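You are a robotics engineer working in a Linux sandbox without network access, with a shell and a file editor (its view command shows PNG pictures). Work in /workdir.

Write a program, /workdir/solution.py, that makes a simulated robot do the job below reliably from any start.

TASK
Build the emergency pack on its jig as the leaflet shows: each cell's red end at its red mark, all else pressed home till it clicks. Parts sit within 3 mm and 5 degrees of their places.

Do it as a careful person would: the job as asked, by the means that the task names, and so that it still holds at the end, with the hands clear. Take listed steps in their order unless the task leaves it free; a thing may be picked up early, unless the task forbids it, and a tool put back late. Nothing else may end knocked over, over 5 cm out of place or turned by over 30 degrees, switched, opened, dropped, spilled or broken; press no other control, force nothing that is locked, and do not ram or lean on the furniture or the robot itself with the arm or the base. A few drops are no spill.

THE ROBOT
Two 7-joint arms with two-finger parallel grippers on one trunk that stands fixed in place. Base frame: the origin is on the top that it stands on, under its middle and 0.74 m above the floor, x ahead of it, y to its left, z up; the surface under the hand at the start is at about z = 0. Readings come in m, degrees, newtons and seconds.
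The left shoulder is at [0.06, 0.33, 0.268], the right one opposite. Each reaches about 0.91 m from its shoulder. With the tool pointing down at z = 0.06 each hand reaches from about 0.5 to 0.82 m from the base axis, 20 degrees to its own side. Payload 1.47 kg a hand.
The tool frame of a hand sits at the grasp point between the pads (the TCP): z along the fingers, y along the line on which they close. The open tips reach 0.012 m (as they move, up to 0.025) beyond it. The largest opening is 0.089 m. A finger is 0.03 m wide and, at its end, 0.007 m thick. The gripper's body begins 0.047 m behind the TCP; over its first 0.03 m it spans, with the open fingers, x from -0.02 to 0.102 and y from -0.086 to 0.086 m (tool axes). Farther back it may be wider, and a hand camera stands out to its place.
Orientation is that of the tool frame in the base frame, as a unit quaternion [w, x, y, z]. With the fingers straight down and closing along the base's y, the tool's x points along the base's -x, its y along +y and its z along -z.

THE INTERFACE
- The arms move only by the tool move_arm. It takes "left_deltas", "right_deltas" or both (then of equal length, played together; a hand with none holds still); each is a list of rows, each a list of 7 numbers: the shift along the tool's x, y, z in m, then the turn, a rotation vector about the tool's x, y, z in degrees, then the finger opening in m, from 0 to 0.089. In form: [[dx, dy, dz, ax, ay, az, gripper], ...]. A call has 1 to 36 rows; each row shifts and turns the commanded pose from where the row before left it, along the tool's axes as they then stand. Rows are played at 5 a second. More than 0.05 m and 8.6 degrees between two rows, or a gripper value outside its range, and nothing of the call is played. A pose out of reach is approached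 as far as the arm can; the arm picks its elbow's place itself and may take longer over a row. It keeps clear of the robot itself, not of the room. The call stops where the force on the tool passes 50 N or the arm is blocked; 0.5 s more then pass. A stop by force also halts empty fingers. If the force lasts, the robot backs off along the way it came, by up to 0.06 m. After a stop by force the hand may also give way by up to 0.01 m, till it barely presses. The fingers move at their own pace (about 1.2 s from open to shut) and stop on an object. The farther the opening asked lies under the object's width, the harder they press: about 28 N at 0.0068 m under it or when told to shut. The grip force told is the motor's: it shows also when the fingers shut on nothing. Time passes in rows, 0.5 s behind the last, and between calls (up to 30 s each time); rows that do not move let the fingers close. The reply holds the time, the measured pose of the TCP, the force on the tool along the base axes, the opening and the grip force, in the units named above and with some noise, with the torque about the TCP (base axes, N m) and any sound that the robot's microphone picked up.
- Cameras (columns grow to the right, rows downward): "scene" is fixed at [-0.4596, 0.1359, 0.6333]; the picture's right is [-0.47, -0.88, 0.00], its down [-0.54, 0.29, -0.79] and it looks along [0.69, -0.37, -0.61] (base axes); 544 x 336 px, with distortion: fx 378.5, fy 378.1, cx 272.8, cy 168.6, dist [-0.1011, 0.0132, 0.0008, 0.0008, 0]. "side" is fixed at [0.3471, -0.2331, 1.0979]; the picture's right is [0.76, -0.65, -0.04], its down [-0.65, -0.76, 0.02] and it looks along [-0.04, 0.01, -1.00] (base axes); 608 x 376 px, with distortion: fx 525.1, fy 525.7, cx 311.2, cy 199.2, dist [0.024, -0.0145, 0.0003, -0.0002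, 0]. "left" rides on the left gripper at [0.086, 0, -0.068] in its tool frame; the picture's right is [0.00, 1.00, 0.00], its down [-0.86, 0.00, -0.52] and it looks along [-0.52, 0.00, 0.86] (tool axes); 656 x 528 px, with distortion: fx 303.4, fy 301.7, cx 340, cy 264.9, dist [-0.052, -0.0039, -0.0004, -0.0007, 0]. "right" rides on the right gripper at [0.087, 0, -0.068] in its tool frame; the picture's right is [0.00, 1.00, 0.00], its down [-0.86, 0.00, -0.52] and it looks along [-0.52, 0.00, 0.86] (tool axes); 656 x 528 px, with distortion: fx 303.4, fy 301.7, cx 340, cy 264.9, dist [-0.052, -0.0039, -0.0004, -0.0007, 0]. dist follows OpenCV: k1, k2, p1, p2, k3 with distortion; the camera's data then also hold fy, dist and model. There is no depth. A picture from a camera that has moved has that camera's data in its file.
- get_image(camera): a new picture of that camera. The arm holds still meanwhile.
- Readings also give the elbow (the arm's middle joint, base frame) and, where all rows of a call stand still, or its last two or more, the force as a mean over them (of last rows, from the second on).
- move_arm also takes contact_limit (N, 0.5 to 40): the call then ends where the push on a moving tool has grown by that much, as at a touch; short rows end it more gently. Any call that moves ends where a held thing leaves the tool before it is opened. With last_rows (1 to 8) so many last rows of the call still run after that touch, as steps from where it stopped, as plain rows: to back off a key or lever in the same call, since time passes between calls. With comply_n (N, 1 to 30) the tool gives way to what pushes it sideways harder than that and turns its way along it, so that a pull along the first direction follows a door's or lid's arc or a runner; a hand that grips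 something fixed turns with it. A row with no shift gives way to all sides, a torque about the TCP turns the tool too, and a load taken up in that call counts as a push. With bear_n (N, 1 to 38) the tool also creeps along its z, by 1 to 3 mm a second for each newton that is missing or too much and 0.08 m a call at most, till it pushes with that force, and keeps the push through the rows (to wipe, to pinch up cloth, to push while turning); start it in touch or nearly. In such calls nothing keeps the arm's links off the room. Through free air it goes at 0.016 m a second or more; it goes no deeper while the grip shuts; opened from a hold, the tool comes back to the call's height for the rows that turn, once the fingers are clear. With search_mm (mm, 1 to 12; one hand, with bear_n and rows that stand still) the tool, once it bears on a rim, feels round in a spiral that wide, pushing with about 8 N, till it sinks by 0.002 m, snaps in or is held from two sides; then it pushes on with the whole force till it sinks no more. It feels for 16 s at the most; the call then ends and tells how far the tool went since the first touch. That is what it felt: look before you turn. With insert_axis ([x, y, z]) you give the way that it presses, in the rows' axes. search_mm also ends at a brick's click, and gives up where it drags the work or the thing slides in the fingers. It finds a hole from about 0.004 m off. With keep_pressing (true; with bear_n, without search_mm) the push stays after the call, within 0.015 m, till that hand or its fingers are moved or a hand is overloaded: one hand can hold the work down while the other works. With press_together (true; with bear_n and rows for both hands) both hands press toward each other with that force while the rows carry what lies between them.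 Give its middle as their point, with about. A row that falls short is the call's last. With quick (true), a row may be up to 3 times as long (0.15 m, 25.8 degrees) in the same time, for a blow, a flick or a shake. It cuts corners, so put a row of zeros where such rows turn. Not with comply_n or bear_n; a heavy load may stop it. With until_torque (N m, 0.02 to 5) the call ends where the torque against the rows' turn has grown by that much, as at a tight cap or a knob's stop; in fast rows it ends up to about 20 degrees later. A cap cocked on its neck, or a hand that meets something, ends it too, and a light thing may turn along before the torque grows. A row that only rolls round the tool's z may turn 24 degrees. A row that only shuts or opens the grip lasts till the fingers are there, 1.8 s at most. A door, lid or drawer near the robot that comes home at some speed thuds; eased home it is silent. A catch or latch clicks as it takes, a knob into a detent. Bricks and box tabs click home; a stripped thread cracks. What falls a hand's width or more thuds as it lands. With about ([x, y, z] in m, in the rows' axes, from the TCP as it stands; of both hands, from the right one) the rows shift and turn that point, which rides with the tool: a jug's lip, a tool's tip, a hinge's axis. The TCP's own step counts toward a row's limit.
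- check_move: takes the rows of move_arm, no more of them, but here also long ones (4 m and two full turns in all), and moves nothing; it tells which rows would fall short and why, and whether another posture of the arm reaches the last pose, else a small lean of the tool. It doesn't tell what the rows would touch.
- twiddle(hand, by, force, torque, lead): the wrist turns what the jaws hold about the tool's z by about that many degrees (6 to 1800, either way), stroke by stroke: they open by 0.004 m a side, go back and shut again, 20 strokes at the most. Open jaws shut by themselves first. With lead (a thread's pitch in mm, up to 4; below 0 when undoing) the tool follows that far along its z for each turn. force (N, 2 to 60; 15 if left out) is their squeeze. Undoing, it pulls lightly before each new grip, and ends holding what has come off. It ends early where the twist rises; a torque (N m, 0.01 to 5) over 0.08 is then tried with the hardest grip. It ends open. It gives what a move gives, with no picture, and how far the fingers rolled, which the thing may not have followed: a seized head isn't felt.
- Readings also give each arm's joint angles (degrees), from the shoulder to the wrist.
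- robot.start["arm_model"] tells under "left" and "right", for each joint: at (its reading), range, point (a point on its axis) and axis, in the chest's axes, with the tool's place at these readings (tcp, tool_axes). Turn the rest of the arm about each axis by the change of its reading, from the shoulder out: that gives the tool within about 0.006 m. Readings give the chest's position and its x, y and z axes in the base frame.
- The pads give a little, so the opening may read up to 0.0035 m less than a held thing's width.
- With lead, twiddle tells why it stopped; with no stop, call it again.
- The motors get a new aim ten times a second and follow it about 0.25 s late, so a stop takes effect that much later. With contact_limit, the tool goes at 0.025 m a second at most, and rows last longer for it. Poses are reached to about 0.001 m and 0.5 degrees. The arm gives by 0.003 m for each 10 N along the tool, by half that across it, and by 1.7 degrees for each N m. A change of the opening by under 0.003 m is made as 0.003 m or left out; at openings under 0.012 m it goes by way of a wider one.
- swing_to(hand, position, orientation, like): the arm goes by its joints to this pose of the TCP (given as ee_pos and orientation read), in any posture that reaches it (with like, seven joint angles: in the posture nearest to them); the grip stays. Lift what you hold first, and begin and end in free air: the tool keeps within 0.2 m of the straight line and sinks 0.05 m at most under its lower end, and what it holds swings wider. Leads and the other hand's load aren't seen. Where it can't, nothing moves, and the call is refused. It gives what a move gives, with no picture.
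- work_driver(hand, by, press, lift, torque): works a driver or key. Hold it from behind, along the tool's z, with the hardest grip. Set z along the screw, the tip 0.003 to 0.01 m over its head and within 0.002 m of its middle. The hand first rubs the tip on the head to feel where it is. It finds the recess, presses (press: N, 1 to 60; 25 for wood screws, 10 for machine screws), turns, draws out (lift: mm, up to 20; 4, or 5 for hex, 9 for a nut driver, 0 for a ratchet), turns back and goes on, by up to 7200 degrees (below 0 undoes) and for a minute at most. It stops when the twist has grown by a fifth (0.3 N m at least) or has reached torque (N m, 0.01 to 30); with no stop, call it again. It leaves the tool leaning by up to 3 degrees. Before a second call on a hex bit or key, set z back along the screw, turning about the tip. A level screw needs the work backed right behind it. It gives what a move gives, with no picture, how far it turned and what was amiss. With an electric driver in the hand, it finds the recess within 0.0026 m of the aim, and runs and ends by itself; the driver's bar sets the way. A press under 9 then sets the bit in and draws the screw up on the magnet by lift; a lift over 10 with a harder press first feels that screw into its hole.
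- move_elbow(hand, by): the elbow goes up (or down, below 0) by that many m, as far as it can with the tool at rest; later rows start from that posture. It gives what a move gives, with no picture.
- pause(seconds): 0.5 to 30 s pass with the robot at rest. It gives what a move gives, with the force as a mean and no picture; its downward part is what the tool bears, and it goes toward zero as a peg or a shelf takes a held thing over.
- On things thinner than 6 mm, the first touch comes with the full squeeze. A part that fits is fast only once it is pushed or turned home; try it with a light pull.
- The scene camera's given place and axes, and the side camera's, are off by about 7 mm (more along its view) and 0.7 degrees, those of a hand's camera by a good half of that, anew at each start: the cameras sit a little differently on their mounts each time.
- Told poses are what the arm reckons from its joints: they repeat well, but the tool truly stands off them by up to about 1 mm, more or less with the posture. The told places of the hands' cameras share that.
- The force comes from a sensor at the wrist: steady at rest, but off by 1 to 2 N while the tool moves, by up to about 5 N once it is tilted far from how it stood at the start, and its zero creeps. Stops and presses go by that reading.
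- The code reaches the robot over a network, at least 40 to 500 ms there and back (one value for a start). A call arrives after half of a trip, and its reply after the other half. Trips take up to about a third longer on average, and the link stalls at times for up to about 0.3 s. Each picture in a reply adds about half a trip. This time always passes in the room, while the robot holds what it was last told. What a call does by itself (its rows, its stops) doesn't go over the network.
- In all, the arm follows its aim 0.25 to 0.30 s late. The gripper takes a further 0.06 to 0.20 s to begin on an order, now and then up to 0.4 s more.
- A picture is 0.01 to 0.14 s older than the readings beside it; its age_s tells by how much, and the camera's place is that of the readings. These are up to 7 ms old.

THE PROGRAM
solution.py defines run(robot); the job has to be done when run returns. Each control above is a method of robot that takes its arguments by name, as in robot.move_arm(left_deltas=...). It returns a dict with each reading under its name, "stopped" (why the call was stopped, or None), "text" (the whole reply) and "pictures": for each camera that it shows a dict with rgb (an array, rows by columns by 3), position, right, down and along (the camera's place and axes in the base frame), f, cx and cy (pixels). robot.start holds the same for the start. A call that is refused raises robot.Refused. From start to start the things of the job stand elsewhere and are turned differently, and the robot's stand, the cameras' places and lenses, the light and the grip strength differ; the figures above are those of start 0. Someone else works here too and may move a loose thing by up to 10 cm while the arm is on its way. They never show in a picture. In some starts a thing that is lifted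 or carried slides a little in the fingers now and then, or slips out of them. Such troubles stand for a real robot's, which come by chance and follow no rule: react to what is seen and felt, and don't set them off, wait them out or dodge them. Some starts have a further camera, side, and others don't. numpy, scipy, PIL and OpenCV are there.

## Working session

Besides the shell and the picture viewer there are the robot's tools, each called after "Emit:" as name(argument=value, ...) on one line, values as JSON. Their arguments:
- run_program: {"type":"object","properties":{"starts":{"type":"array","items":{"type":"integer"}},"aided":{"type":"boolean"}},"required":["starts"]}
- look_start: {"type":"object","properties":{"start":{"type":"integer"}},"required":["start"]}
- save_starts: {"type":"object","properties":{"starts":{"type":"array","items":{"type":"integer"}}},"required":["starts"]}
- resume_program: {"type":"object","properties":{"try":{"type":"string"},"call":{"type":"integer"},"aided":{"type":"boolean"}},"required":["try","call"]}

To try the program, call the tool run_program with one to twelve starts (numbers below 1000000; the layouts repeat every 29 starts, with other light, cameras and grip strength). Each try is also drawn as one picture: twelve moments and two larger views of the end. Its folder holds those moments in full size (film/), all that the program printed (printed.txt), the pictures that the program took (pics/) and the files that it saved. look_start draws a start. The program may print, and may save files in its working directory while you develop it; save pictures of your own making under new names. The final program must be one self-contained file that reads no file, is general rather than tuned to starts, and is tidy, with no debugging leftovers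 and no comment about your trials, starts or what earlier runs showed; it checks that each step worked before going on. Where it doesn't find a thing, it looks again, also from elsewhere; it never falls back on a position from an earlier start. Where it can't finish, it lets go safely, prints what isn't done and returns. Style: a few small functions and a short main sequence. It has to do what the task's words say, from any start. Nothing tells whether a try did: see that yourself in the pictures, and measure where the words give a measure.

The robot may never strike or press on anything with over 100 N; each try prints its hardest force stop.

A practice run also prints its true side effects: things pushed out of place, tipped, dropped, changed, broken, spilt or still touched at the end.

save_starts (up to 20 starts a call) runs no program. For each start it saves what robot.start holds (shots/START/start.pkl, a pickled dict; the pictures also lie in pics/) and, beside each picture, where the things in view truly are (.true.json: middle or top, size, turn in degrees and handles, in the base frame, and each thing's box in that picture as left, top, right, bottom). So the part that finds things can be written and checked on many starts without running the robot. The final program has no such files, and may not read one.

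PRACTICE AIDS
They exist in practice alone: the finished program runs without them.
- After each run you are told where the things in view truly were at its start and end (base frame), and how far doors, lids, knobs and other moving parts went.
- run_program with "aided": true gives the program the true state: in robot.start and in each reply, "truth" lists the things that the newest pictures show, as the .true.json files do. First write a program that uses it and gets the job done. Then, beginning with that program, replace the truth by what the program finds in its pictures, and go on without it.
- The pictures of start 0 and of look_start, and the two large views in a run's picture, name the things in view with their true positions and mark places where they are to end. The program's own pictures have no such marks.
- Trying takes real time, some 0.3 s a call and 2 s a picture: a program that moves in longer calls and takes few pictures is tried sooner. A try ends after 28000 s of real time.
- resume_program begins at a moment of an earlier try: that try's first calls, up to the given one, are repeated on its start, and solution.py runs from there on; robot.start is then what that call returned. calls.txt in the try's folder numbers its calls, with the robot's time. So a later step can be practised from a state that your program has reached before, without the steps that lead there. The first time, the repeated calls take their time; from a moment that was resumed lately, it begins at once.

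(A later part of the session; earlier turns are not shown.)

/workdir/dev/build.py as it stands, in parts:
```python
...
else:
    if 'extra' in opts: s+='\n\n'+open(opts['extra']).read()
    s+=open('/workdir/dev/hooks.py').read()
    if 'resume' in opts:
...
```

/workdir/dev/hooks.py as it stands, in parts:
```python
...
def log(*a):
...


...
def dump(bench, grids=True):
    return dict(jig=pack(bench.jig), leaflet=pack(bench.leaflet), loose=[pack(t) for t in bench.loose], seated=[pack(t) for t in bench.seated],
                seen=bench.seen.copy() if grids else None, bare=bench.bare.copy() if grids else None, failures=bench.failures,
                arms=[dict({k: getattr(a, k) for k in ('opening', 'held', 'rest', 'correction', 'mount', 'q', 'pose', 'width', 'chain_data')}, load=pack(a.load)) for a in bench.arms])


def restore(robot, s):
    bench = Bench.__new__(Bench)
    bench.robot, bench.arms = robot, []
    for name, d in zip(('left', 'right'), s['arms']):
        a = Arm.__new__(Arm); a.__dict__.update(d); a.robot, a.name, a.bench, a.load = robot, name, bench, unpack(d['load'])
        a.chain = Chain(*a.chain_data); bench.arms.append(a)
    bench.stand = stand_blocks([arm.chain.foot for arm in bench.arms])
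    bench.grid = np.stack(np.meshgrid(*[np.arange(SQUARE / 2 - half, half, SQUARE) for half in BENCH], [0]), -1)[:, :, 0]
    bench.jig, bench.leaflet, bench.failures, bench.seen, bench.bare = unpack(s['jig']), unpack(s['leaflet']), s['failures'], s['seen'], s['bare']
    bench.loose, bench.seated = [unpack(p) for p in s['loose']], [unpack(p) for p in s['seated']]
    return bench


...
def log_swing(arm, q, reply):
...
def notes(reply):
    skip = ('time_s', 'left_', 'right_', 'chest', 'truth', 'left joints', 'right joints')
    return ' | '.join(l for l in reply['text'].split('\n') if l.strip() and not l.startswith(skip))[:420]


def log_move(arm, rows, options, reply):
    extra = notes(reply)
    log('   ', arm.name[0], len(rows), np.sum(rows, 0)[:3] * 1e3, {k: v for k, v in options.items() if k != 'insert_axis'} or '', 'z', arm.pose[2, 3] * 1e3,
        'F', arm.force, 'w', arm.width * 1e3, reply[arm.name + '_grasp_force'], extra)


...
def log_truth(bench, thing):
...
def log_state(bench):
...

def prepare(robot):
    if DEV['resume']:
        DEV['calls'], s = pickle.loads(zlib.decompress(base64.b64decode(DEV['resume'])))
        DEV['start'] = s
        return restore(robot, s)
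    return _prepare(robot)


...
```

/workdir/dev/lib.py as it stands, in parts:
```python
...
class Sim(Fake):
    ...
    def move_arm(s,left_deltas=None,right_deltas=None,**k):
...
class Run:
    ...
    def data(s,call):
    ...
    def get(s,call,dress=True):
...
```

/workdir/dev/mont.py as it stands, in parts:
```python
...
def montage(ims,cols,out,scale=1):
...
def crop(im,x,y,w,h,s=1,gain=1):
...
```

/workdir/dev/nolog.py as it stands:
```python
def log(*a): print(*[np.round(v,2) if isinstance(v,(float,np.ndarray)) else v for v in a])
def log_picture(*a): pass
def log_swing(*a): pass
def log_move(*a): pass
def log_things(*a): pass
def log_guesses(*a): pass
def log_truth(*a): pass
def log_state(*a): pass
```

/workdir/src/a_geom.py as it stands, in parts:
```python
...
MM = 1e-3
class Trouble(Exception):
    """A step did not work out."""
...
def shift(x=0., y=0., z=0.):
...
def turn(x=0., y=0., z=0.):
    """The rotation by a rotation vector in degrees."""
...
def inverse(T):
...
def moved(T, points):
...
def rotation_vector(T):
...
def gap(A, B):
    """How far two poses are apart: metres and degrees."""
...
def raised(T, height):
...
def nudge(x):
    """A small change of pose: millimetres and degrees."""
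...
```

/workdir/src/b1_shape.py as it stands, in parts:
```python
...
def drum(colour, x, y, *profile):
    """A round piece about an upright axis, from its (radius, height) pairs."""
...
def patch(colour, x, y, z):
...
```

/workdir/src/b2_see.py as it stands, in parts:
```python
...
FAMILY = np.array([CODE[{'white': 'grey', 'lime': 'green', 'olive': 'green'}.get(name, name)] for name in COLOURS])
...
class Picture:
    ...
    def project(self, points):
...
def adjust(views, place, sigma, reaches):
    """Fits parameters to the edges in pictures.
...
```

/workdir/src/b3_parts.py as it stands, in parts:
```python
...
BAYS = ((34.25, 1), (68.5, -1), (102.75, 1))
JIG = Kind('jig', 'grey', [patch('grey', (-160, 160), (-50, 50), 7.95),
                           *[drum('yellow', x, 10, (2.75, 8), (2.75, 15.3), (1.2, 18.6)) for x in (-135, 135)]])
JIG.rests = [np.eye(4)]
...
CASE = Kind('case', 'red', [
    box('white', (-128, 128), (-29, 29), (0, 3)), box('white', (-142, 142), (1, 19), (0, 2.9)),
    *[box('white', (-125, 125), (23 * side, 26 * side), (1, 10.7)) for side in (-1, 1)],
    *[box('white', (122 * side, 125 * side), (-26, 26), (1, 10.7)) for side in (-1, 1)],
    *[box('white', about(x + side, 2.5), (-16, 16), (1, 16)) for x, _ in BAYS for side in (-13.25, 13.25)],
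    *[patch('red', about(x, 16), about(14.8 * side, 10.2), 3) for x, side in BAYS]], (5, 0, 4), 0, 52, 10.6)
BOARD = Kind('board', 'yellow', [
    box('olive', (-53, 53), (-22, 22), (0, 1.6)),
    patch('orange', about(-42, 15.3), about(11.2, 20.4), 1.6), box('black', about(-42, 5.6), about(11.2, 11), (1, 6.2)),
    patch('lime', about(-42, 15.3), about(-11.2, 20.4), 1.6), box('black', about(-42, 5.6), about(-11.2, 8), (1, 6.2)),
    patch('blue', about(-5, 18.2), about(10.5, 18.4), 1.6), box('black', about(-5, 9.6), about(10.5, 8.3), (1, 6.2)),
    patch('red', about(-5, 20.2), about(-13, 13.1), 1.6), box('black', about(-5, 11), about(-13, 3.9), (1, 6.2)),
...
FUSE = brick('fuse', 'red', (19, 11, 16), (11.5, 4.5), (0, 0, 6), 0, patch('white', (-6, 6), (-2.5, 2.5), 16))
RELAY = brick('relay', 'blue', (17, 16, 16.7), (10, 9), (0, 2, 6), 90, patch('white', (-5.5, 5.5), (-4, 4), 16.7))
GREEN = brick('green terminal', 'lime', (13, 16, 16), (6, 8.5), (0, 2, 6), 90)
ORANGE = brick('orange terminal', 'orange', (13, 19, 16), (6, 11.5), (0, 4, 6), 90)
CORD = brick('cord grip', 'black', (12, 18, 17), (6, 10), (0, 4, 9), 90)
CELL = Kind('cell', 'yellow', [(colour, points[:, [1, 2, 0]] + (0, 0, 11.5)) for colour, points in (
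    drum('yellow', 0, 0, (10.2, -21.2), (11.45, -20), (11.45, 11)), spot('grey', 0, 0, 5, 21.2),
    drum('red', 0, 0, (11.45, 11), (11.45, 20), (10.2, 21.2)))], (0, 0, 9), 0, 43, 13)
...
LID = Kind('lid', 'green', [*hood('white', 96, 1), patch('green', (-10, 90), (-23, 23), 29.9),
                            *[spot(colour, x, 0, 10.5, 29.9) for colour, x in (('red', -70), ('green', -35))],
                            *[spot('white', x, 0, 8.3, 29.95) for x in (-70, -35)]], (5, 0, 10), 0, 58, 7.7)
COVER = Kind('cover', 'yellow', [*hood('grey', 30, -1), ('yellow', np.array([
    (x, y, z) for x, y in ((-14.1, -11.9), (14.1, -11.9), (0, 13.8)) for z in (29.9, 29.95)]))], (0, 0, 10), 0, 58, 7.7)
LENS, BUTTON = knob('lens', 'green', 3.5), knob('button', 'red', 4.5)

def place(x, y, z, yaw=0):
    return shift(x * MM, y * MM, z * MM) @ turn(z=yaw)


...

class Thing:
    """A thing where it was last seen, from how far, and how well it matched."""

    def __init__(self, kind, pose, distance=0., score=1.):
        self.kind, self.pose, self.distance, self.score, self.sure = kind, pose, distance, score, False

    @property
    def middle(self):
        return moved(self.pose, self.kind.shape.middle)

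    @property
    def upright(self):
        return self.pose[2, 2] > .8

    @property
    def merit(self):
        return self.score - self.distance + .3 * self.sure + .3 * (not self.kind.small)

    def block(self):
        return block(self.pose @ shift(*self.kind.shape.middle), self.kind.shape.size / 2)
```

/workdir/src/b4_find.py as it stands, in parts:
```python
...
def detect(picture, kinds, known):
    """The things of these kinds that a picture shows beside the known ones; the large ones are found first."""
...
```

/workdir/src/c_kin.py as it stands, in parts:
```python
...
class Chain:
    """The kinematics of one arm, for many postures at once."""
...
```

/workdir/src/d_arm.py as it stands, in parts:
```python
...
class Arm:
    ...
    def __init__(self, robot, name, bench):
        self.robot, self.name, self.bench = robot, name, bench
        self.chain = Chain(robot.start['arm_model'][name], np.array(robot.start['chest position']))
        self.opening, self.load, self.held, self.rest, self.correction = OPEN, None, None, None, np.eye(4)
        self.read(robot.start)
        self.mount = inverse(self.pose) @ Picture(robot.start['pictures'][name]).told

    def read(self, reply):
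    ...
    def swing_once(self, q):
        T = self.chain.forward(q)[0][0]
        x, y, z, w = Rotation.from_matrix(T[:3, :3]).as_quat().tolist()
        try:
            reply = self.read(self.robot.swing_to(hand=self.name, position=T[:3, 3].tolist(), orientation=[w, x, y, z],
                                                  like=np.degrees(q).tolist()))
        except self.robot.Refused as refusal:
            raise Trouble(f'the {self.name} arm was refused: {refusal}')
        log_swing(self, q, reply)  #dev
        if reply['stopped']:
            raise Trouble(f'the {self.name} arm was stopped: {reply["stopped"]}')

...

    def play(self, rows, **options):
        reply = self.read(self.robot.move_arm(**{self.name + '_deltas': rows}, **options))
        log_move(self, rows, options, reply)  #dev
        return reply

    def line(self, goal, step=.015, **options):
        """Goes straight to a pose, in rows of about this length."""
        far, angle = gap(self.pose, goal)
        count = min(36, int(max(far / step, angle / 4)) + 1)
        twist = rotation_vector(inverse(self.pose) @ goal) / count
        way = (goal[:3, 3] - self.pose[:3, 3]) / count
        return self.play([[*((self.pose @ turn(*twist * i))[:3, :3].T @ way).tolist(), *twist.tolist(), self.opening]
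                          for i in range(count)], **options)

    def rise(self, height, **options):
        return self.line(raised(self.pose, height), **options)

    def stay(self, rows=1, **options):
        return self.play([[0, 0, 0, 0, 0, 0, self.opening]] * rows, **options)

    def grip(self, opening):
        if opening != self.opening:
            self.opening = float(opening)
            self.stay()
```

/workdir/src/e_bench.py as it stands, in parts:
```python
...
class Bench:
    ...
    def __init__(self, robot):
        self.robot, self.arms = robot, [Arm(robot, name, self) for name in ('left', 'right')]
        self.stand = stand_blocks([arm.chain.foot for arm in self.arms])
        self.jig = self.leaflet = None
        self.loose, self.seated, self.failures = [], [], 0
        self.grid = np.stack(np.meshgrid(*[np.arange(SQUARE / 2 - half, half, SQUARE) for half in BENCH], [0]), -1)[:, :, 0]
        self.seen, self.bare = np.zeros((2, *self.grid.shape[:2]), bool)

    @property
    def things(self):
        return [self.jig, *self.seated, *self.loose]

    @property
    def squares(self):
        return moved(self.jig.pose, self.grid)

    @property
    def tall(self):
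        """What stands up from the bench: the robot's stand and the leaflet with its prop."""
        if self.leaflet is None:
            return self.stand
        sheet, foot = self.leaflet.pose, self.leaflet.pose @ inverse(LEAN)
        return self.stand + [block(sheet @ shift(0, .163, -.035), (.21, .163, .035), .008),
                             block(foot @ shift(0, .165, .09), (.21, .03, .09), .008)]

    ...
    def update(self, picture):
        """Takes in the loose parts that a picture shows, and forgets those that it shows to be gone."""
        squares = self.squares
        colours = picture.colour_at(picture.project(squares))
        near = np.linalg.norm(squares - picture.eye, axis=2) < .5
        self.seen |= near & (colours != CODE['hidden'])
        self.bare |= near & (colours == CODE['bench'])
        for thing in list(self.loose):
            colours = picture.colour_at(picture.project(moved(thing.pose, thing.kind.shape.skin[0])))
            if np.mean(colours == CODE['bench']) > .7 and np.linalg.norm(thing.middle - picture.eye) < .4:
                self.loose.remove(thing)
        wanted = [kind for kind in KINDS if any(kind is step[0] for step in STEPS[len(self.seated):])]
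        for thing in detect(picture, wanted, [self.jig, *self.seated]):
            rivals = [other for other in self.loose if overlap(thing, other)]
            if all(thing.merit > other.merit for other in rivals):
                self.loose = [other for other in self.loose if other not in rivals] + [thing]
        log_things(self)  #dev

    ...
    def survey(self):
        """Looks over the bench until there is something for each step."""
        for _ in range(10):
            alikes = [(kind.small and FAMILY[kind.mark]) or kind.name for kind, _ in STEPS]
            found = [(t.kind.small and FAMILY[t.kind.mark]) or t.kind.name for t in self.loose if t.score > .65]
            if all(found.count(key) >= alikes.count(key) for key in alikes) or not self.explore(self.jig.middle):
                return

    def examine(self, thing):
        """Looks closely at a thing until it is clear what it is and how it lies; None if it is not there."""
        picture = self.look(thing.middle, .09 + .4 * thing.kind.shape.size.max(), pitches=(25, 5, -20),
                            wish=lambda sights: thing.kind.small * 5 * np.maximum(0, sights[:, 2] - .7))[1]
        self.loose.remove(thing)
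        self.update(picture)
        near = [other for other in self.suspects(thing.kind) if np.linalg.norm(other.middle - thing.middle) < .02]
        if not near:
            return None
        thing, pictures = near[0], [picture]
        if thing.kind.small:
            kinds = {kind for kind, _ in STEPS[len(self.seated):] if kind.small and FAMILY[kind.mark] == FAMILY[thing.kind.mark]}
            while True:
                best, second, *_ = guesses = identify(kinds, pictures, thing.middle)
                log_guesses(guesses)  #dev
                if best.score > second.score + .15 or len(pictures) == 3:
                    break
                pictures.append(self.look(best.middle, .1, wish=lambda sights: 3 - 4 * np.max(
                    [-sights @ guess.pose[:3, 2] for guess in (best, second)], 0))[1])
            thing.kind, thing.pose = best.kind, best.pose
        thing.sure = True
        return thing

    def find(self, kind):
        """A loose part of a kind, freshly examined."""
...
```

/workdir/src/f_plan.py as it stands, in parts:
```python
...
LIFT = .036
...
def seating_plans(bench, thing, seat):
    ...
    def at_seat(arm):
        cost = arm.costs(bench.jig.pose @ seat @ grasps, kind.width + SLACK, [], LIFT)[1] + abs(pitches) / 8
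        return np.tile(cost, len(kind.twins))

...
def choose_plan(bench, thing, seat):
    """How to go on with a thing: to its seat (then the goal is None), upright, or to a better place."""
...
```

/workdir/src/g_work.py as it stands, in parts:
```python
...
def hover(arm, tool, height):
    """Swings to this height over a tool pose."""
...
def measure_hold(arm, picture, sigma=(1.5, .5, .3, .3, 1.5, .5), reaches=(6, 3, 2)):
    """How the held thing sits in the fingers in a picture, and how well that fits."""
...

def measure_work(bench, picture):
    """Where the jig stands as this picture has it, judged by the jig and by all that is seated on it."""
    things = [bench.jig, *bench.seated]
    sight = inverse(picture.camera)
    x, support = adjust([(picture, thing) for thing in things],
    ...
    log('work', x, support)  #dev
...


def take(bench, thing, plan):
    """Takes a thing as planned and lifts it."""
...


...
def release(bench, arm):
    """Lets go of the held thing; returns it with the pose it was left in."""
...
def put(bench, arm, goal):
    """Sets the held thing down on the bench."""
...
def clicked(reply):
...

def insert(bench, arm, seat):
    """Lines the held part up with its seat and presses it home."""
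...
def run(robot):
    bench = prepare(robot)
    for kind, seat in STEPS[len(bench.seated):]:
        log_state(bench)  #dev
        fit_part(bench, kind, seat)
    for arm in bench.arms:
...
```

```bash
cd /workdir; python3 - <<'E'
p='src/b3_parts.py'; s=open(p).read()
s=s.replace("""[patch('grey', (-160, 160), (-50, 50), 7.95),
                           *[drum('yellow', x, 10, (2.75, 8), (2.75, 15.3), (1.2, 18.6)) for x in (-135, 135)]]""","""[patch('grey', (-159.5, 159.5), (-49.5, 49.5), 8.7),
                           *[drum('yellow', x, 10, (3, 10), (3, 16.2), (1.2, 19.6)) for x in (-135, 135)]]""")
a=s.index("def place(x"); b=s.index("class Thing:")
s=s[:a]+'''Step = collections.namedtuple('Step', 'kind parent seat')


def step(kind, parent, x, y, z, yaw=0):
    return Step(kind, parent, shift(x * MM, y * MM, z * MM) @ turn(z=yaw))


# The leaflet's steps: each part, what it goes on, and where. On the jig, x runs from the terminals to the cells.
STEPS = [step(CASE, JIG, 0, 0, 10), step(BOARD, CASE, -42, 0, 6),
         step(FUSE, BOARD, -5, -13, 1.6), step(RELAY, BOARD, -5, 10.5, 1.6),
         step(GREEN, BOARD, -42, -11.2, 1.6, 180), step(ORANGE, BOARD, -42, 11.2, 1.6),
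         step(CORD, CASE, -111, -11.75, 3, 180), step(CORD, CASE, -111, 11.75, 3),
         *[step(CELL, CASE, x, 0, 3, 90 - 90 * side) for x, side in BAYS],
         step(LID, CASE, 32, 0, 3), step(COVER, CASE, -98, 0, 3),
         step(LENS, LID, -35, 0, 27), step(BUTTON, LID, -70, 0, 27)]
KINDS = sorted({step.kind.name: step.kind for step in STEPS}.values(), key=lambda kind: -kind.shape.size.max())


'''+s[b:]
s=s.replace("(5, 0, 4), 0, 52, 10.6)","(5, 0, 5), 0, 52, 9.6)")
open(p,'w').write(s)

p='src/e_bench.py'; s=open(p).read()
s=s.replace("""        wanted = [kind for kind in KINDS if any(kind is step[0] for step in STEPS[len(self.seated):])]
        for thing in detect(picture, wanted, [self.jig, *self.seated]):""","""        for thing in detect(picture, self.wanted, [self.jig, *self.seated]):""")
s=s.replace("""    @property
    def squares(self):""","""    @property
    def wanted(self):
        return [kind for kind in KINDS if any(kind is step.kind for step in STEPS[len(self.seated):])]

    def parent(self, step):
        return next(thing for thing in (self.jig, *self.seated) if thing.kind is step.parent)

    @property
    def squares(self):""")
s=s.replace("or kind.name for kind, _ in STEPS]","or kind.name for kind, _, _ in STEPS]")
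s=s.replace("kinds = {kind for kind, _ in STEPS[len(self.seated):] if kind.small and FAMILY[kind.mark] == FAMILY[thing.kind.mark]}","kinds = [kind for kind in self.wanted if kind.small and FAMILY[kind.mark] == FAMILY[thing.kind.mark]]")
open(p,'w').write(s)

p='src/f_plan.py'; s=open(p).read()
s=s.replace("bench.jig.pose @ seat @ grasps","seat @ grasps")
open(p,'w').write(s)

p='src/d_arm.py'; s=open(p).read()
s=s.replace("""        self.read(robot.start)
""","""        self.read(robot.start)
        self.aim = self.pose
""")
s=s.replace("""        log_swing(self, q, reply)  #dev
""","""        self.aim = self.pose if reply['stopped'] else T
        log_swing(self, q, reply)  #dev
""")
a=s.index("    def play(self"); b=s.index("    def rise(self")
s=s[:a]+'''    def play(self, rows, **options):
        reply = self.read(self.robot.move_arm(**{self.name + '_deltas': rows}, **options))
        for row in rows:
            self.aim = self.aim @ shift(*row[:3]) @ turn(*row[3:6])
        log_move(self, rows, options, reply)  #dev
        if reply['stopped'] or 'bear_n' in options:
            self.aim = self.pose
        return reply

    def line(self, goal, step=.015, **options):
        """Goes straight to a pose, in rows of about this length."""
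        far, angle = gap(self.aim, goal)
        count = min(36, int(max(far / step, angle / 4)) + 1)
        twist = rotation_vector(inverse(self.aim) @ goal) / count
        way = (goal[:3, 3] - self.aim[:3, 3]) / count
        return self.play([[*((self.aim @ turn(*twist * i))[:3, :3].T @ way).tolist(), *twist.tolist(), self.opening]
                          for i in range(count)], **options)

'''+s[b:]
s=s.replace("return self.line(raised(self.pose, height), **options)","return self.line(raised(self.aim, height), **options)")
s=s.replace("""    def grip(self, opening):""","""    def bear(self, force, rows=8, **options):
        \"\"\"Presses straight down with a force, giving way sideways.\"\"\"
        axis = -self.pose[2, :3]
        return self.play([[*(axis * .05 * MM).tolist(), 0, 0, 0, self.opening]] * rows, bear_n=force, comply_n=2,
                         insert_axis=axis.tolist(), **options)

    def grip(self, opening):""")
open(p,'w').write(s)

p='src/g_work.py'; s=open(p).read()
a=s.index("def measure_work("); b=s.index("def take(")
s=s[:a]+'''def measure_parent(bench, picture, parent):
    """Where a picture shows the thing that the next part goes on, and how well that fits."""
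    things = list({bench.jig: 0, parent: 0})

    def poses(x):
        whole = bench.jig.pose @ nudge(x) @ inverse(bench.jig.pose)
        return [whole @ thing.pose @ nudge(x[6:] * (thing is not bench.jig)) for thing in things]

    x, support = adjust([(picture, thing) for thing in things], lambda x: inverse(picture.camera) @ poses(x),
                        (1, 1, .6, .15, .15, .3, .5, .5, .1, 0, 0, .3), (6, 3, 2))
    log('parent', x, support)  #dev
    return poses(x)[-1], support


'''+s[b:]
a=s.index("def insert("); b=s.index("def prepare(")
s=s[:a]+'''def insert(bench, arm, step):
    """Lines the held part up with its seat and presses it home."""
    kind, parent = step.kind, bench.parent(step)
    seat = parent.pose @ step.seat
    top = max(moved(thing.pose, thing.kind.shape.corners)[:, 2].max() for thing in (bench.jig, *bench.seated))
    hover(arm, seat @ inverse(arm.held), top - seat[2, 3] + .012)
    for height in (kind.entry + 4 * MM, kind.entry + 1.5 * MM):
        picture = arm.picture()
        arm.held, held = measure_hold(arm, picture)
        pose, seen = measure_parent(bench, picture, parent)
        if held < .3:
            raise Trouble(f'the {kind.name} is not in the fingers as it should be')
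        tool = pose @ step.seat @ inverse(arm.held)
        arm.line(raised(tool, arm.aim[2, 3] - tool[2, 3]))
        arm.line(raised(tool, height), .004, contact_limit=5)
        log('aim', (inverse(tool) @ arm.pose)[:3, 3] * 1e3, rotation_vector(inverse(tool) @ arm.pose))  #dev
    reply = arm.line(raised(tool, -2 * MM), .001, contact_limit=3)
    log('touch', (inverse(tool) @ arm.pose)[:3, 3] * 1e3)  #dev
    arm.picture()
    for force in (6, 12, 24, 37):
        if clicked(reply):
            break
        reply = arm.bear(force)
        log('press', force, (inverse(tool) @ arm.pose)[:3, 3] * 1e3, rotation_vector(inverse(tool) @ arm.pose))  #dev
    arm.bear(2)
    arm.picture()
    if arm.line(raised(arm.aim, 3 * MM), .001, contact_limit=3)['stopped'] is None:  #dev
        arm.bear(5)  #dev
        arm.bear(2)  #dev
    thing = release(bench, arm)
    thing.pose = seat
    bench.seated.append(thing)
    arm.rise(LIFT)
    arm.picture()
    log_truth(bench, thing)  #dev


def fit_part(bench, step):
    kind = step.kind
    for _ in range(6):
        thing = bench.find(kind)
        plan = choose_plan(bench, thing, bench.parent(step).pose @ step.seat)
        log('plan', kind.name, plan.arm.name, plan.cost, 'seat' if plan.goal is None else plan.goal[:3, 3])  #dev
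        take(bench, thing, plan)
        if plan.goal is None:
            return insert(bench, plan.arm, step)
        put(bench, plan.arm, plan.goal)
    raise Trouble(f'the {kind.name} could not be stood up within reach')


'''+s[b:]
s=s.replace("""    for kind, seat in STEPS[len(bench.seated):]:
        log_state(bench)  #dev
        fit_part(bench, kind, seat)""","""    for step in STEPS[len(bench.seated):]:
        log_state(bench)  #dev
        fit_part(bench, step)""")
open(p,'w').write(s)
p='dev/hooks.py'; s=open(p).read()
s=s.replace("'z', arm.pose[2, 3] * 1e3,","'z', arm.pose[2, 3] * 1e3, 'e', ((inverse(arm.aim) @ arm.pose)[:3, 3] * 1e3).round(1),")
s=s.replace("'q', 'pose', 'width'","'q', 'pose', 'aim', 'width'").replace("a.chain = Chain(","a.aim = d.get('aim', a.pose); a.chain = Chain(")
s=s.replace("if k != 'insert_axis'}","if k not in ('insert_axis', 'comply_n')}")
s=s.replace("and not l.startswith(skip))[:420]","and not l.startswith(skip)).replace('the force on the tool changed by as much as was asked; the commanded pose now lies on the row\\'s line, as far along as the tool got', 'touch')[:420]")
open(p,'w').write(s)
E
python3 dev/build.py stop=4
```

```text
1644 lines
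```

Emit:
run_program(starts=[15], aided=true)

```text
start 15: the program ran to its end; ended at 545 s after 222 calls; force stops 0; side effects: none; picture: runs/014_start15/film.png
truly, at the start (base frame, m): white pack case middle [0.228, 0.219, 0.008], turned 64.0 degrees; charger board middle [0.416, 0.363, 0.01], turned -123.0 degrees; yellow cell middle [0.237, -0.09, 0.015], turned -95.0 degrees; yellow cell middle [0.232, -0.138, 0.015], turned -95.0 degrees; yellow cell middle [0.228, -0.186, 0.015], turned -95.0 degrees; blue relay middle [0.439, 0.502, 0.009], turned 10.0 degrees; red fuse middle [0.439, 0.063, 0.006], turned 175.0 degrees; orange mains terminal middle [0.439, 0.545, 0.007], turned -109.0 degrees; green lamp terminal middle [0.322, 0.422, 0.007], turned -143.0 degrees; cord grip middle [0.475, 0.203, 0.006], turned 65.0 degrees; cord grip middle [0.491, 0.284, 0.006], turned -13.0 degrees; long pack lid middle [0.425, -0.186, 0.015], turned -76.0 degrees; grey terminal cover middle [0.383, -0.341, 0.015], turned -139.0 degrees; red test button middle [0.174, 0.003, 0.007], turned -29.0 degrees; green charge lens middle [0.488, 0.103, 0.007], turned -65.0 degrees; emergency pack leaflet middle [0.622, 0.142, 0.133], turned -95.0 degrees
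truly, at the end (base frame, m): white pack case middle [0.365, 0.11, 0.018], turned -95.0 degrees; charger board middle [0.368, 0.152, 0.026], turned -95.0 degrees; yellow cell middle [0.237, -0.09, 0.015], turned -95.0 degrees; yellow cell middle [0.232, -0.138, 0.015], turned -95.0 degrees; yellow cell middle [0.228, -0.186, 0.015], turned -95.0 degrees; blue relay middle [0.439, 0.502, 0.009], turned 10.0 degrees; red fuse middle [0.622, 0.444, 0.008], turned 6.0 degrees; orange mains terminal middle [0.439, 0.545, 0.007], turned -109.0 degrees; green lamp terminal middle [0.322, 0.422, 0.007], turned -143.0 degrees; cord grip middle [0.475, 0.203, 0.006], turned 65.0 degrees; cord grip middle [0.491, 0.284, 0.006], turned -13.0 degrees; long pack lid middle [0.425, -0.186, 0.015], turned -76.0 degrees; grey terminal cover middle [0.383, -0.341, 0.015], turned -139.0 degrees; red test button middle [0.174, 0.003, 0.007], turned -29.0 degrees; green charge lens middle [0.488, 0.103, 0.007], turned -65.0 degrees; emergency pack leaflet middle [0.622, 0.142, 0.133], turned -95.0 degrees
0.89/0/12
[122] plan fuse left 1.95 [0.62 0.44 0.  ]
[123]     l 1 [0. 0. 0.]  z 49.5 e [-0.9 -0.   0.4] F [ 0.5 -0.5  0.6] w 31.2 0.1 
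[127] over fuse [0.84 0.13] 0.78
[128]     l 2 [ 4.84 -0.38 15.27]  z 49.0 e [ 0.4  0.3 -0.3] F [ 0.1  0.2 -0.3] w 31.2 0.1 
[128] truth red fuse [ 0.14 -0.44  0.5 ] yaw 175.0 174.48 tilt 90
[129]     l 6 [ 5.18 -0.   19.32] {'contact_limit': 6} z 29.0 e [ 0.6 -0.2 -0.3] F [ 0.   0.3 -0.5] w 31.2 0.0 
[130]     l 1 [0. 0. 0.]  z 29.1 e [ 0.6  0.  -0.4] F [0.  0.3 0. ] w 18.8 27.3 
[131]     l 3 [ -9.32  -0.   -34.77]  z 65.4 e [-0.5  0.1 -0.5] F [ 0.   0.2 -0.5] w 18.8 27.8 
[136]     l 9 [-29.71   0.08  14.37] {'contact_limit': 6} z 31.4 e [ 0.1 -0.1  0.5] F [-0.7  1.1 -0.1] w 18.8 28.1 
[137]     l 8 [-4.5   0.01  2.18] {'contact_limit': 4} z 29.0 e [ 2.5  0.1 -0.5] F [-0.7  1.4  0.3] w 18.8 28.2 stopped in row 8 (left hand): touch
[138]     l 1 [0. 0. 0.]  z 29.0 e [0. 0. 0.] F [-0.7  1.2 -0.5] w 26.4 0.0 
[139]     l 3 [ 32.43  -0.12 -15.63]  z 64.1 e [-0.8  0.3  0.4] F [-0.7  1.3 -0.3] w 26.4 0.1 
[140]     l 1 [0. 0. 0.]  z 64.2 e [-0.8  0.1  0.2] F [-0.5  1.3 -0.5] w 88.4 0.0 
[144] things butt(619,444,0.98)
[144] guess fuse:1.29/-1/-84 butt:1.23/0/53 butt:1.18/-1/-87 butt:1.17/0/150
[148] guess butt:1.03/0/153 butt:0.97/0/-127 butt:0.96/0/-166 butt:0.95/0/7
[151] guess butt:0.92/-1/-86 butt:0.91/0/-174 butt:0.89/0/153 butt:0.89/0/7
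[156] things butt(175,3,0.94)
[156] guess butt:1.90/-1/8 butt:1.75/1/0 butt:1.61/0/-2 butt:1.46/0/177
[158] things cell(226,-188,0.87) cell(230,-140,0.81) cell(235,-91,0.80)
[160] things lid(424,-186,0.77) cord(237,184,0.54)
[162] things cell(231,-140,0.93) cell(236,-91,0.93) cell(227,-188,0.88)
[164] things cove(383,-341,0.92)
[168] things 
[172] things lid(425,-186,0.79)
[178] things 
[182] things oran(440,545,1.02) rela(438,502,0.95)
[187] things 
[192] things 
[195] things 
[198] things 
[201] things cord(264,535,0.56)
[206] things 
[210] things cord(222,-115,0.67) cord(220,-163,0.64) cord(224,-72,0.52)
[214] things 
[219] things 
[221] things 
Traceback (most recent call last):
  File "solution.py", line 1637, in run
    _run(Counted(robot))
    ~~~~^^^^^^^^^^^^^^^^
  File "solution.py", line 1507, in run
    fit_part(bench, step)
    ~~~~~~~~^^^^^^^^^^^^^
  File "solution.py", line 1484, in fit_part
    thing = bench.find(kind)
  File "solution.py", line 1232, in find
    raise Trouble(f'no {kind.name} was found')
<run_path>.Trouble: no fuse was found

[221] END t 544.1 cpu 168.66
```

```bash
cd /workdir; cut -c1-250 runs/014*/printed.txt
```

```text
[0] leaflet 1.16 [1.13, 0.16]
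[28] calibrated [ 0.24 -1.24  0.    0.    0.   -0.33 -2.25  1.14  1.83  0.59 -0.22  0.55  3.16 -0.72  6.99 -0.21  0.11  0.02] 0.93
[28] leaflet [   0.57   -3.29    0.   1000.  ] 0.5
[28] things case(227,219,0.68) boar(416,363,0.63) lens(487,103,1.00) cord(474,202,0.99) butt(440,70,0.96) lens(328,418,0.90) butt(177,7,0.78) cord(489,282,0.72) butt(221,-221,0.68) cord(241,-73,0.61)
[28] things cell(238,-88,0.65) cell(234,-135,0.54) butt(438,63,1.03) cord(91,-395,0.62)
[28] things lid(424,-183,0.54) butt(175,5,0.93) cord(608,-412,0.62)
[28] things rela(441,504,0.81) cord(687,583,0.55)
[28] things cord(131,627,0.61)
[28] things cord(491,281,0.92)
[28] things cord(252,-120,0.59) rela(14,647,0.55)
[28] things butt(176,9,1.00) cord(126,-391,0.68) cord(727,-492,0.55)
[28] things 
[28] things rela(436,491,0.70)
[31] things lid(424,-186,0.69) cord(395,-317,0.50)
[34] things case(248,259,0.70)
[38] things oran(440,545,0.79) rela(442,503,0.77)
[42] things cove(382,-341,0.89) cell(227,-185,0.80) cell(232,-137,0.78)
[45] things gree(323,422,1.01)
[48] things cord(221,-165,0.54)
[48] STATE 0 case t 98.9 cpu 11.1
[51] things case(227,220,0.83)
[53] things case(227,219,0.84)
[53] plan case right 0.82 seat
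[56]     r 1 [0. 0. 0.]  z 413.7 e [ 0.8 -0.6 -0.1] F [ 0.1 -0.3 -0.4] w 64.0 0.1 
[59] over case [1.23 0.1 ] 0.91
[60]     r 2 [-0.22  1.2  16.  ]  z 47.2 e [0.6 0.2 0.2] F [-0.2  0.  -0.2] w 64.0 0.1 
[60] truth white pack case [-0.28  0.31  0.  ] yaw 64.0 64.14 tilt 0
[61]     r 6 [ 0. -0. 20.] {'contact_limit': 6} z 27.4 e [ 0.5  0.  -0. ] F [-0.1  0.1 -0.2] w 64.0 0.1 
[62]     r 1 [0. 0. 0.]  z 27.8 e [ 0.6 -0.  -0.4] F [0.2 0.1 1.8] w 52.4 27.4 
[63]     r 3 [ -0.   0. -36.]  z 64.1 e [ 0.1  0.3 -0.7] F [ 0.3  0.1 -1.1] w 52.4 27.0 
[66] hold [-0.57  0.17 -0.26 -0.06  0.14 -0.1 ] 0.85
[66] parent [-0.09 -0.24  0.19  0.   -0.03 -0.09  0.    0.    0.    0.    0.    0.  ] 0.95
[67]     r 1 [0.5  0.11 0.  ]  z 59.4 e [-0.6  0.   0. ] F [ 0.3 -0.1 -0.7] w 52.4 27.0 
[68]     r 3 [0.01 0.02 8.07] {'contact_limit': 5} z 51.1 e [ 0.5 -0.1  0.2] F [ 0.3 -0.2 -0.9] w 52.4 27.1 
[68] aim [  0.45  -0.14 -13.37] [0.17 0.03 0.  ]
[69] hold [ 0.01  0.03 -0.06 -0.03 -0.01 -0.02] 0.83
[69] parent [-0.    0.06  0.15  0.   -0.05 -0.11  0.    0.    0.    0.    0.    0.  ] 0.91
[70]     r 1 [ 0.06 -0.32  0.  ]  z 51.6 e [-0.4  0.6 -0.3] F [ 0.5 -0.1 -1. ] w 52.4 27.9 
[71]     r 1 [0.   0.01 2.6 ] {'contact_limit': 5} z 49.0 e [-0.3  0.5 -0.3] F [ 0.3 -0.1 -0.8] w 52.4 26.5 
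[71] aim [ -0.28   0.45 -11.37] [ 0.13 -0.   -0.03]
[72]     r 14 [ 0.    0.04 13.1 ] {'contact_limit': 3} z 37.8 e [ 0.   0.2 -2.2] F [ 0.5 -0.1 -0.3] w 52.4 27.1 stopped in row 14 (right hand): touch
[72] touch [ 0.    0.25 -0.16]
[74]     r 8 [0.  0.  0.4] {'bear_n': 6} z 37.9 e [-0.8 -0.4 -0.5] F [-1.1 -0.7  5.9] w 52.4 27.0 
[74] press 6 [-0.84 -0.17 -0.26] [ 0.13 -0.17 -0.11]
[75]     r 8 [0.  0.  0.4] {'bear_n': 12} z 37.8 e [ 0.   0.2 -0.3] F [3.  0.4 8.7] w 52.4 26.7 
[75] press 12 [-0.82  0.03 -0.16] [-0.04 -0.16 -0.03]
[76]     r 8 [0.  0.  0.4] {'bear_n': 24} z 37.0 e [ 0.3 -0.3  0.4] F [-1.2 -1.6 22.6] w 52.4 27.0 
[76] press 24 [-0.56 -0.29  0.64] [-0.41 -1.11 -0.03]
[77]     r 8 [ 0.01 -0.    0.4 ] {'bear_n': 37} z 36.4 e [0.4 0.2 0.2] F [-0.3 -1.  34. ] w 52.4 28.1 
[77] press 37 [-0.14 -0.13  1.24] [-0.52 -1.68 -0.03]
[78]     r 8 [ 0.01 -0.    0.4 ] {'bear_n': 2} z 36.5 e [ 0.7  0.2 -0.5] F [2.7 1.4 2.4] w 52.4 27.9 
[80]     r 4 [-0.1   0.06 -3.  ] {'contact_limit': 3} z 36.8 e [0.2 0.  2.7] F [ 3.4  3.2 -1. ] w 52.4 27.7 stopped in row 2 (right hand): touch
[81]     r 1 [0. 0. 0.]  z 36.7 e [1.7 1.1 0.1] F [ 0.5 -0.1  0.2] w 60.8 0.0 
[82]     r 3 [ -1.3    0.47 -35.97]  z 73.0 e [ 1.8  0.9 -0.3] F [ 0.3 -0.3  0. ] w 60.8 0.1 
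[83] truth white pack case [ 0.01 -0.9  -0.  ] yaw -95.0 -95.27 tilt 0
[83] STATE 1 board t 159.7 cpu 13.14
[84]     r 1 [0. 0. 0.]  z 72.7 e [1.9 0.7 0. ] F [ 0.2 -0.3 -0.2] w 88.8 0.1 
[86] things boar(416,364,0.57) rela(439,497,0.75)
[86] plan board left 0.63 seat
[89]     l 1 [0. 0. 0.]  z 413.6 e [-0.6 -0.3 -0. ] F [-0.1  0.  -0.3] w 31.6 0.1 
[91] over board [0.41 0.25] 0.83
[92]     l 2 [-0.39  0.   16.  ]  z 53.1 e [ 0.7 -0.5 -0.4] F [ 0.1  0.1 -0.2] w 31.6 0.1 
[92] truth charger board [ 0.49 -0.27  0.6 ] yaw -123.0 -122.72 tilt 0
[93]     l 6 [-0.  0. 20.] {'contact_limit': 6} z 33.3 e [ 0.9 -0.2 -0.6] F [-0.1  0.  -0.1] w 31.6 0.1 
[94]     l 1 [0. 0. 0.]  z 33.1 e [ 0.8 -0.4 -0.4] F [ 0.   0.  -0.3] w 20.0 28.0 
[95]     l 3 [ -0.   0. -36.]  z 69.5 e [ 0.3 -1.  -0.8] F [ 0.3  0.1 -0.6] w 20.0 27.8 
[98] hold [-0.09 -0.71  0.   -0.06  0.14  0.29] 0.8
[98] parent [ 0.63 -0.34 -0.37  0.    0.04 -0.02  0.17 -0.3  -0.02  0.    0.   -0.03] 0.92
[99]     l 1 [-0.7  0.1  0. ]  z 71.6 e [ 0.1 -0.2 -0.5] F [ 0.1  0.2 -0.5] w 20.0 27.8 
[100]     l 3 [ 0.07  0.01 11.88] {'contact_limit': 5} z 59.6 e [ 0.1  0.1 -0.4] F [ 0.   0.2 -0.5] w 20.0 28.3 
[100] aim [  0.02   0.09 -10.88] [-0.17 -0.21 -0.31]
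[101] hold [-0.01 -0.04  0.01  0.12  0.1   0.01] 0.83
[101] parent [-0.47 -0.27 -0.08  0.01  0.    0.01 -0.12 -0.37 -0.01  0.    0.   -0.09] 0.86
[102]     l 1 [ 1.46  0.01 -0.01]  z 59.2 e [ 0.6 -0.4  0. ] F [ 0.2  0.1 -1. ] w 20.0 27.9 
[103]     l 1 [ 0.02 -0.    2.19] {'contact_limit': 5} z 57.0 e [ 0.7 -0.2  0. ] F [ 0.4  0.  -0.6] w 20.0 27.4 
[103] aim [ 0.64 -0.17 -7.97] [ 0.04  0.   -0.32]
[104]     l 11 [ 0.09 -0.01 10.  ] {'contact_limit': 3} z 55.9 e [ 0.2  0.3 -8.9] F [-0.1 -0.4  0.5] w 20.0 27.6 stopped in row 5 (left hand): touch
[104] touch [ 0.18  0.27 -6.87]
[106]     l 8 [0.  0.  0.4] {'bear_n': 6} z 55.6 e [-0.6  0.7 -0.1] F [ 0.4 -0.7  3.4] w 20.0 27.7 
[106] press 6 [-0.46  0.92 -6.56] [-0.28  0.02 -0.16]
[107]     l 8 [ 0.  -0.   0.4] {'bear_n': 12} z 55.2 e [-0.4  0.4  0. ] F [-2.4  1.5 12.7] w 20.0 27.9 
[107] press 12 [-0.82  1.36 -6.16] [-0.4  -0.71 -0.48]
[108]     l 8 [ 0.01 -0.    0.4 ] {'bear_n': 24} z 54.7 e [-0.2 -0.5  0.1] F [-1.1 -0.4 22.5] w 20.0 28.0 
[108] press 24 [-1.06  0.88 -5.66] [-1.12 -0.6  -0.97]
[109]     l 8 [ 0.01 -0.01  0.4 ] {'bear_n': 37} z 44.6 e [ 0.7 -1.5  9.7] F [ 1.7 -0.6 32.9] w 20.0 27.9 
[109] press 37 [-0.49 -0.48  4.44] [-0.31 -0.63  0.  ]
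[110]     l 8 [ 0.01 -0.    0.4 ] {'bear_n': 2} z 44.7 e [-0.  -0.2 -0.5] F [ 3.1 -1.7  0.1] w 20.0 28.2 
[112]     l 4 [-0.04  0.01 -3.  ] {'contact_limit': 3} z 45.1 e [ 0.2 -0.1  2.6] F [ 2.8 -2.6 -1.4] w 20.0 28.3 stopped in row 2 (left hand): touch
[113]     l 1 [0. 0. 0.]  z 45.7 e [ 0.8 -2.  -0.6] F [0.8 0.3 1.6] w 28.0 0.0 
[114]     l 3 [ -0.75   0.29 -35.99]  z 80.7 e [ 0.4 -2.3  0.4] F [ 0.2  0.  -0.3] w 28.0 0.0 
[115] truth charger board [-0.85  0.28  0.6 ] yaw -95.0 -95.27 tilt 0
[115] STATE 2 fuse t 213.8 cpu 14.73
[116]     l 1 [0. 0. 0.]  z 80.4 e [ 0.5 -2.2  0.7] F [ 0.1  0.5 -0.3] w 88.8 0.1 
[118] things butt(440,65,1.00)
[118] guess fuse:1.48/0/85 fuse:1.43/0/-95 butt:1.20/0/90 fuse:1.16/-1/85
[122] guess fuse:1.55/0/85 fuse:1.07/0/-95 butt:1.05/-1/-111 butt:0.89/0/12
[122] plan fuse left 1.95 [0.62 0.44 0.  ]
[123]     l 1 [0. 0. 0.]  z 49.5 e [-0.9 -0.   0.4] F [ 0.5 -0.5  0.6] w 31.2 0.1 
[127] over fuse [0.84 0.13] 0.78
[128]     l 2 [ 4.84 -0.38 15.27]  z 49.0 e [ 0.4  0.3 -0.3] F [ 0.1  0.2 -0.3] w 31.2 0.1 
[128] truth red fuse [ 0.14 -0.44  0.5 ] yaw 175.0 174.48 tilt 90
[129]     l 6 [ 5.18 -0.   19.32] {'contact_limit': 6} z 29.0 e [ 0.6 -0.2 -0.3] F [ 0.   0.3 -0.5] w 31.2 0.0 
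[130]     l 1 [0. 0. 0.]  z 29.1 e [ 0.6  0.  -0.4] F [0.  0.3 0. ] w 18.8 27.3 
[131]     l 3 [ -9.32  -0.   -34.77]  z 65.4 e [-0.5  0.1 -0.5] F [ 0.   0.2 -0.5] w 18.8 27.8 
[136]     l 9 [-29.71   0.08  14.37] {'contact_limit': 6} z 31.4 e [ 0.1 -0.1  0.5] F [-0.7  1.1 -0.1] w 18.8 28.1 
[137]     l 8 [-4.5   0.01  2.18] {'contact_limit': 4} z 29.0 e [ 2.5  0.1 -0.5] F [-0.7  1.4  0.3] w 18.8 28.2 stopped in row 8 (left hand): touch
[138]     l 1 [0. 0. 0.]  z 29.0 e [0. 0. 0.] F [-0.7  1.2 -0.5] w 26.4 0.0 
[139]     l 3 [ 32.43  -0.12 -15.63]  z 64.1 e [-0.8  0.3  0.4] F [-0.7  1.3 -0.3] w 26.4 0.1 
[140]     l 1 [0. 0. 0.]  z 64.2 e [-0.8  0.1  0.2] F [-0.5  1.3 -0.5] w 88.4 0.0 
[144] things butt(619,444,0.98)
[144] guess fuse:1.29/-1/-84 butt:1.23/0/53 butt:1.18/-1/-87 butt:1.17/0/150
[148] guess butt:1.03/0/153 butt:0.97/0/-127 butt:0.96/0/-166 butt:0.95/0/7
[151] guess butt:0.92/-1/-86 butt:0.91/0/-174 butt:0.89/0/153 butt:0.89/0/7
[156] things butt(175,3,0.94)
[156] guess butt:1.90/-1/8 butt:1.75/1/0 butt:1.61/0/-2 butt:1.46/0/177
[158] things cell(226,-188,0.87) cell(230,-140,0.81) cell(235,-91,0.80)
[160] things lid(424,-186,0.77) cord(237,184,0.54)
[162] things cell(231,-140,0.93) cell(236,-91,0.93) cell(227,-188,0.88)
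[164] things cove(383,-341,0.92)
[168] things 
[172] things lid(425,-186,0.79)
[178] things 
[182] things oran(440,545,1.02) rela(438,502,0.95)
[187] things 
[192] things 
[195] things 
[198] things 
[201] things cord(264,535,0.56)
[206] things 
[210] things cord(222,-115,0.67) cord(220,-163,0.64) cord(224,-72,0.52)
[214] things 
[219] things 
[221] things 
Traceback (most recent call last):
  File "solution.py", line 1637, in run
    _run(Counted(robot))
    ~~~~^^^^^^^^^^^^^^^^
  File "solution.py", line 1507, in run
    fit_part(bench, step)
    ~~~~~~~~^^^^^^^^^^^^^
  File "solution.py", line 1484, in fit_part
    thing = bench.find(kind)
  File "solution.py", line 1232, in find
    raise Trouble(f'no {kind.name} was found')
<run_path>.Trouble: no fuse was found

[221] END t 544.1 cpu 168.66
```

```bash
cd /workdir; ./r <<'E'
from lib import *
R=Run(14)
ims=[]
for c in (118,122,127,144,148,151):
    B,arm,pic=R.get(c); p=(.439,.063,.006) if c<130 else (.622,.444,.008)
    x,y=pic.project(np.array(p)).astype(int); ims.append(crop(R.data(c)['rgb'],x-45,y-45,90,90,6))
montage(ims,3,'view/a.png')
E
```

```text
(no output)
```

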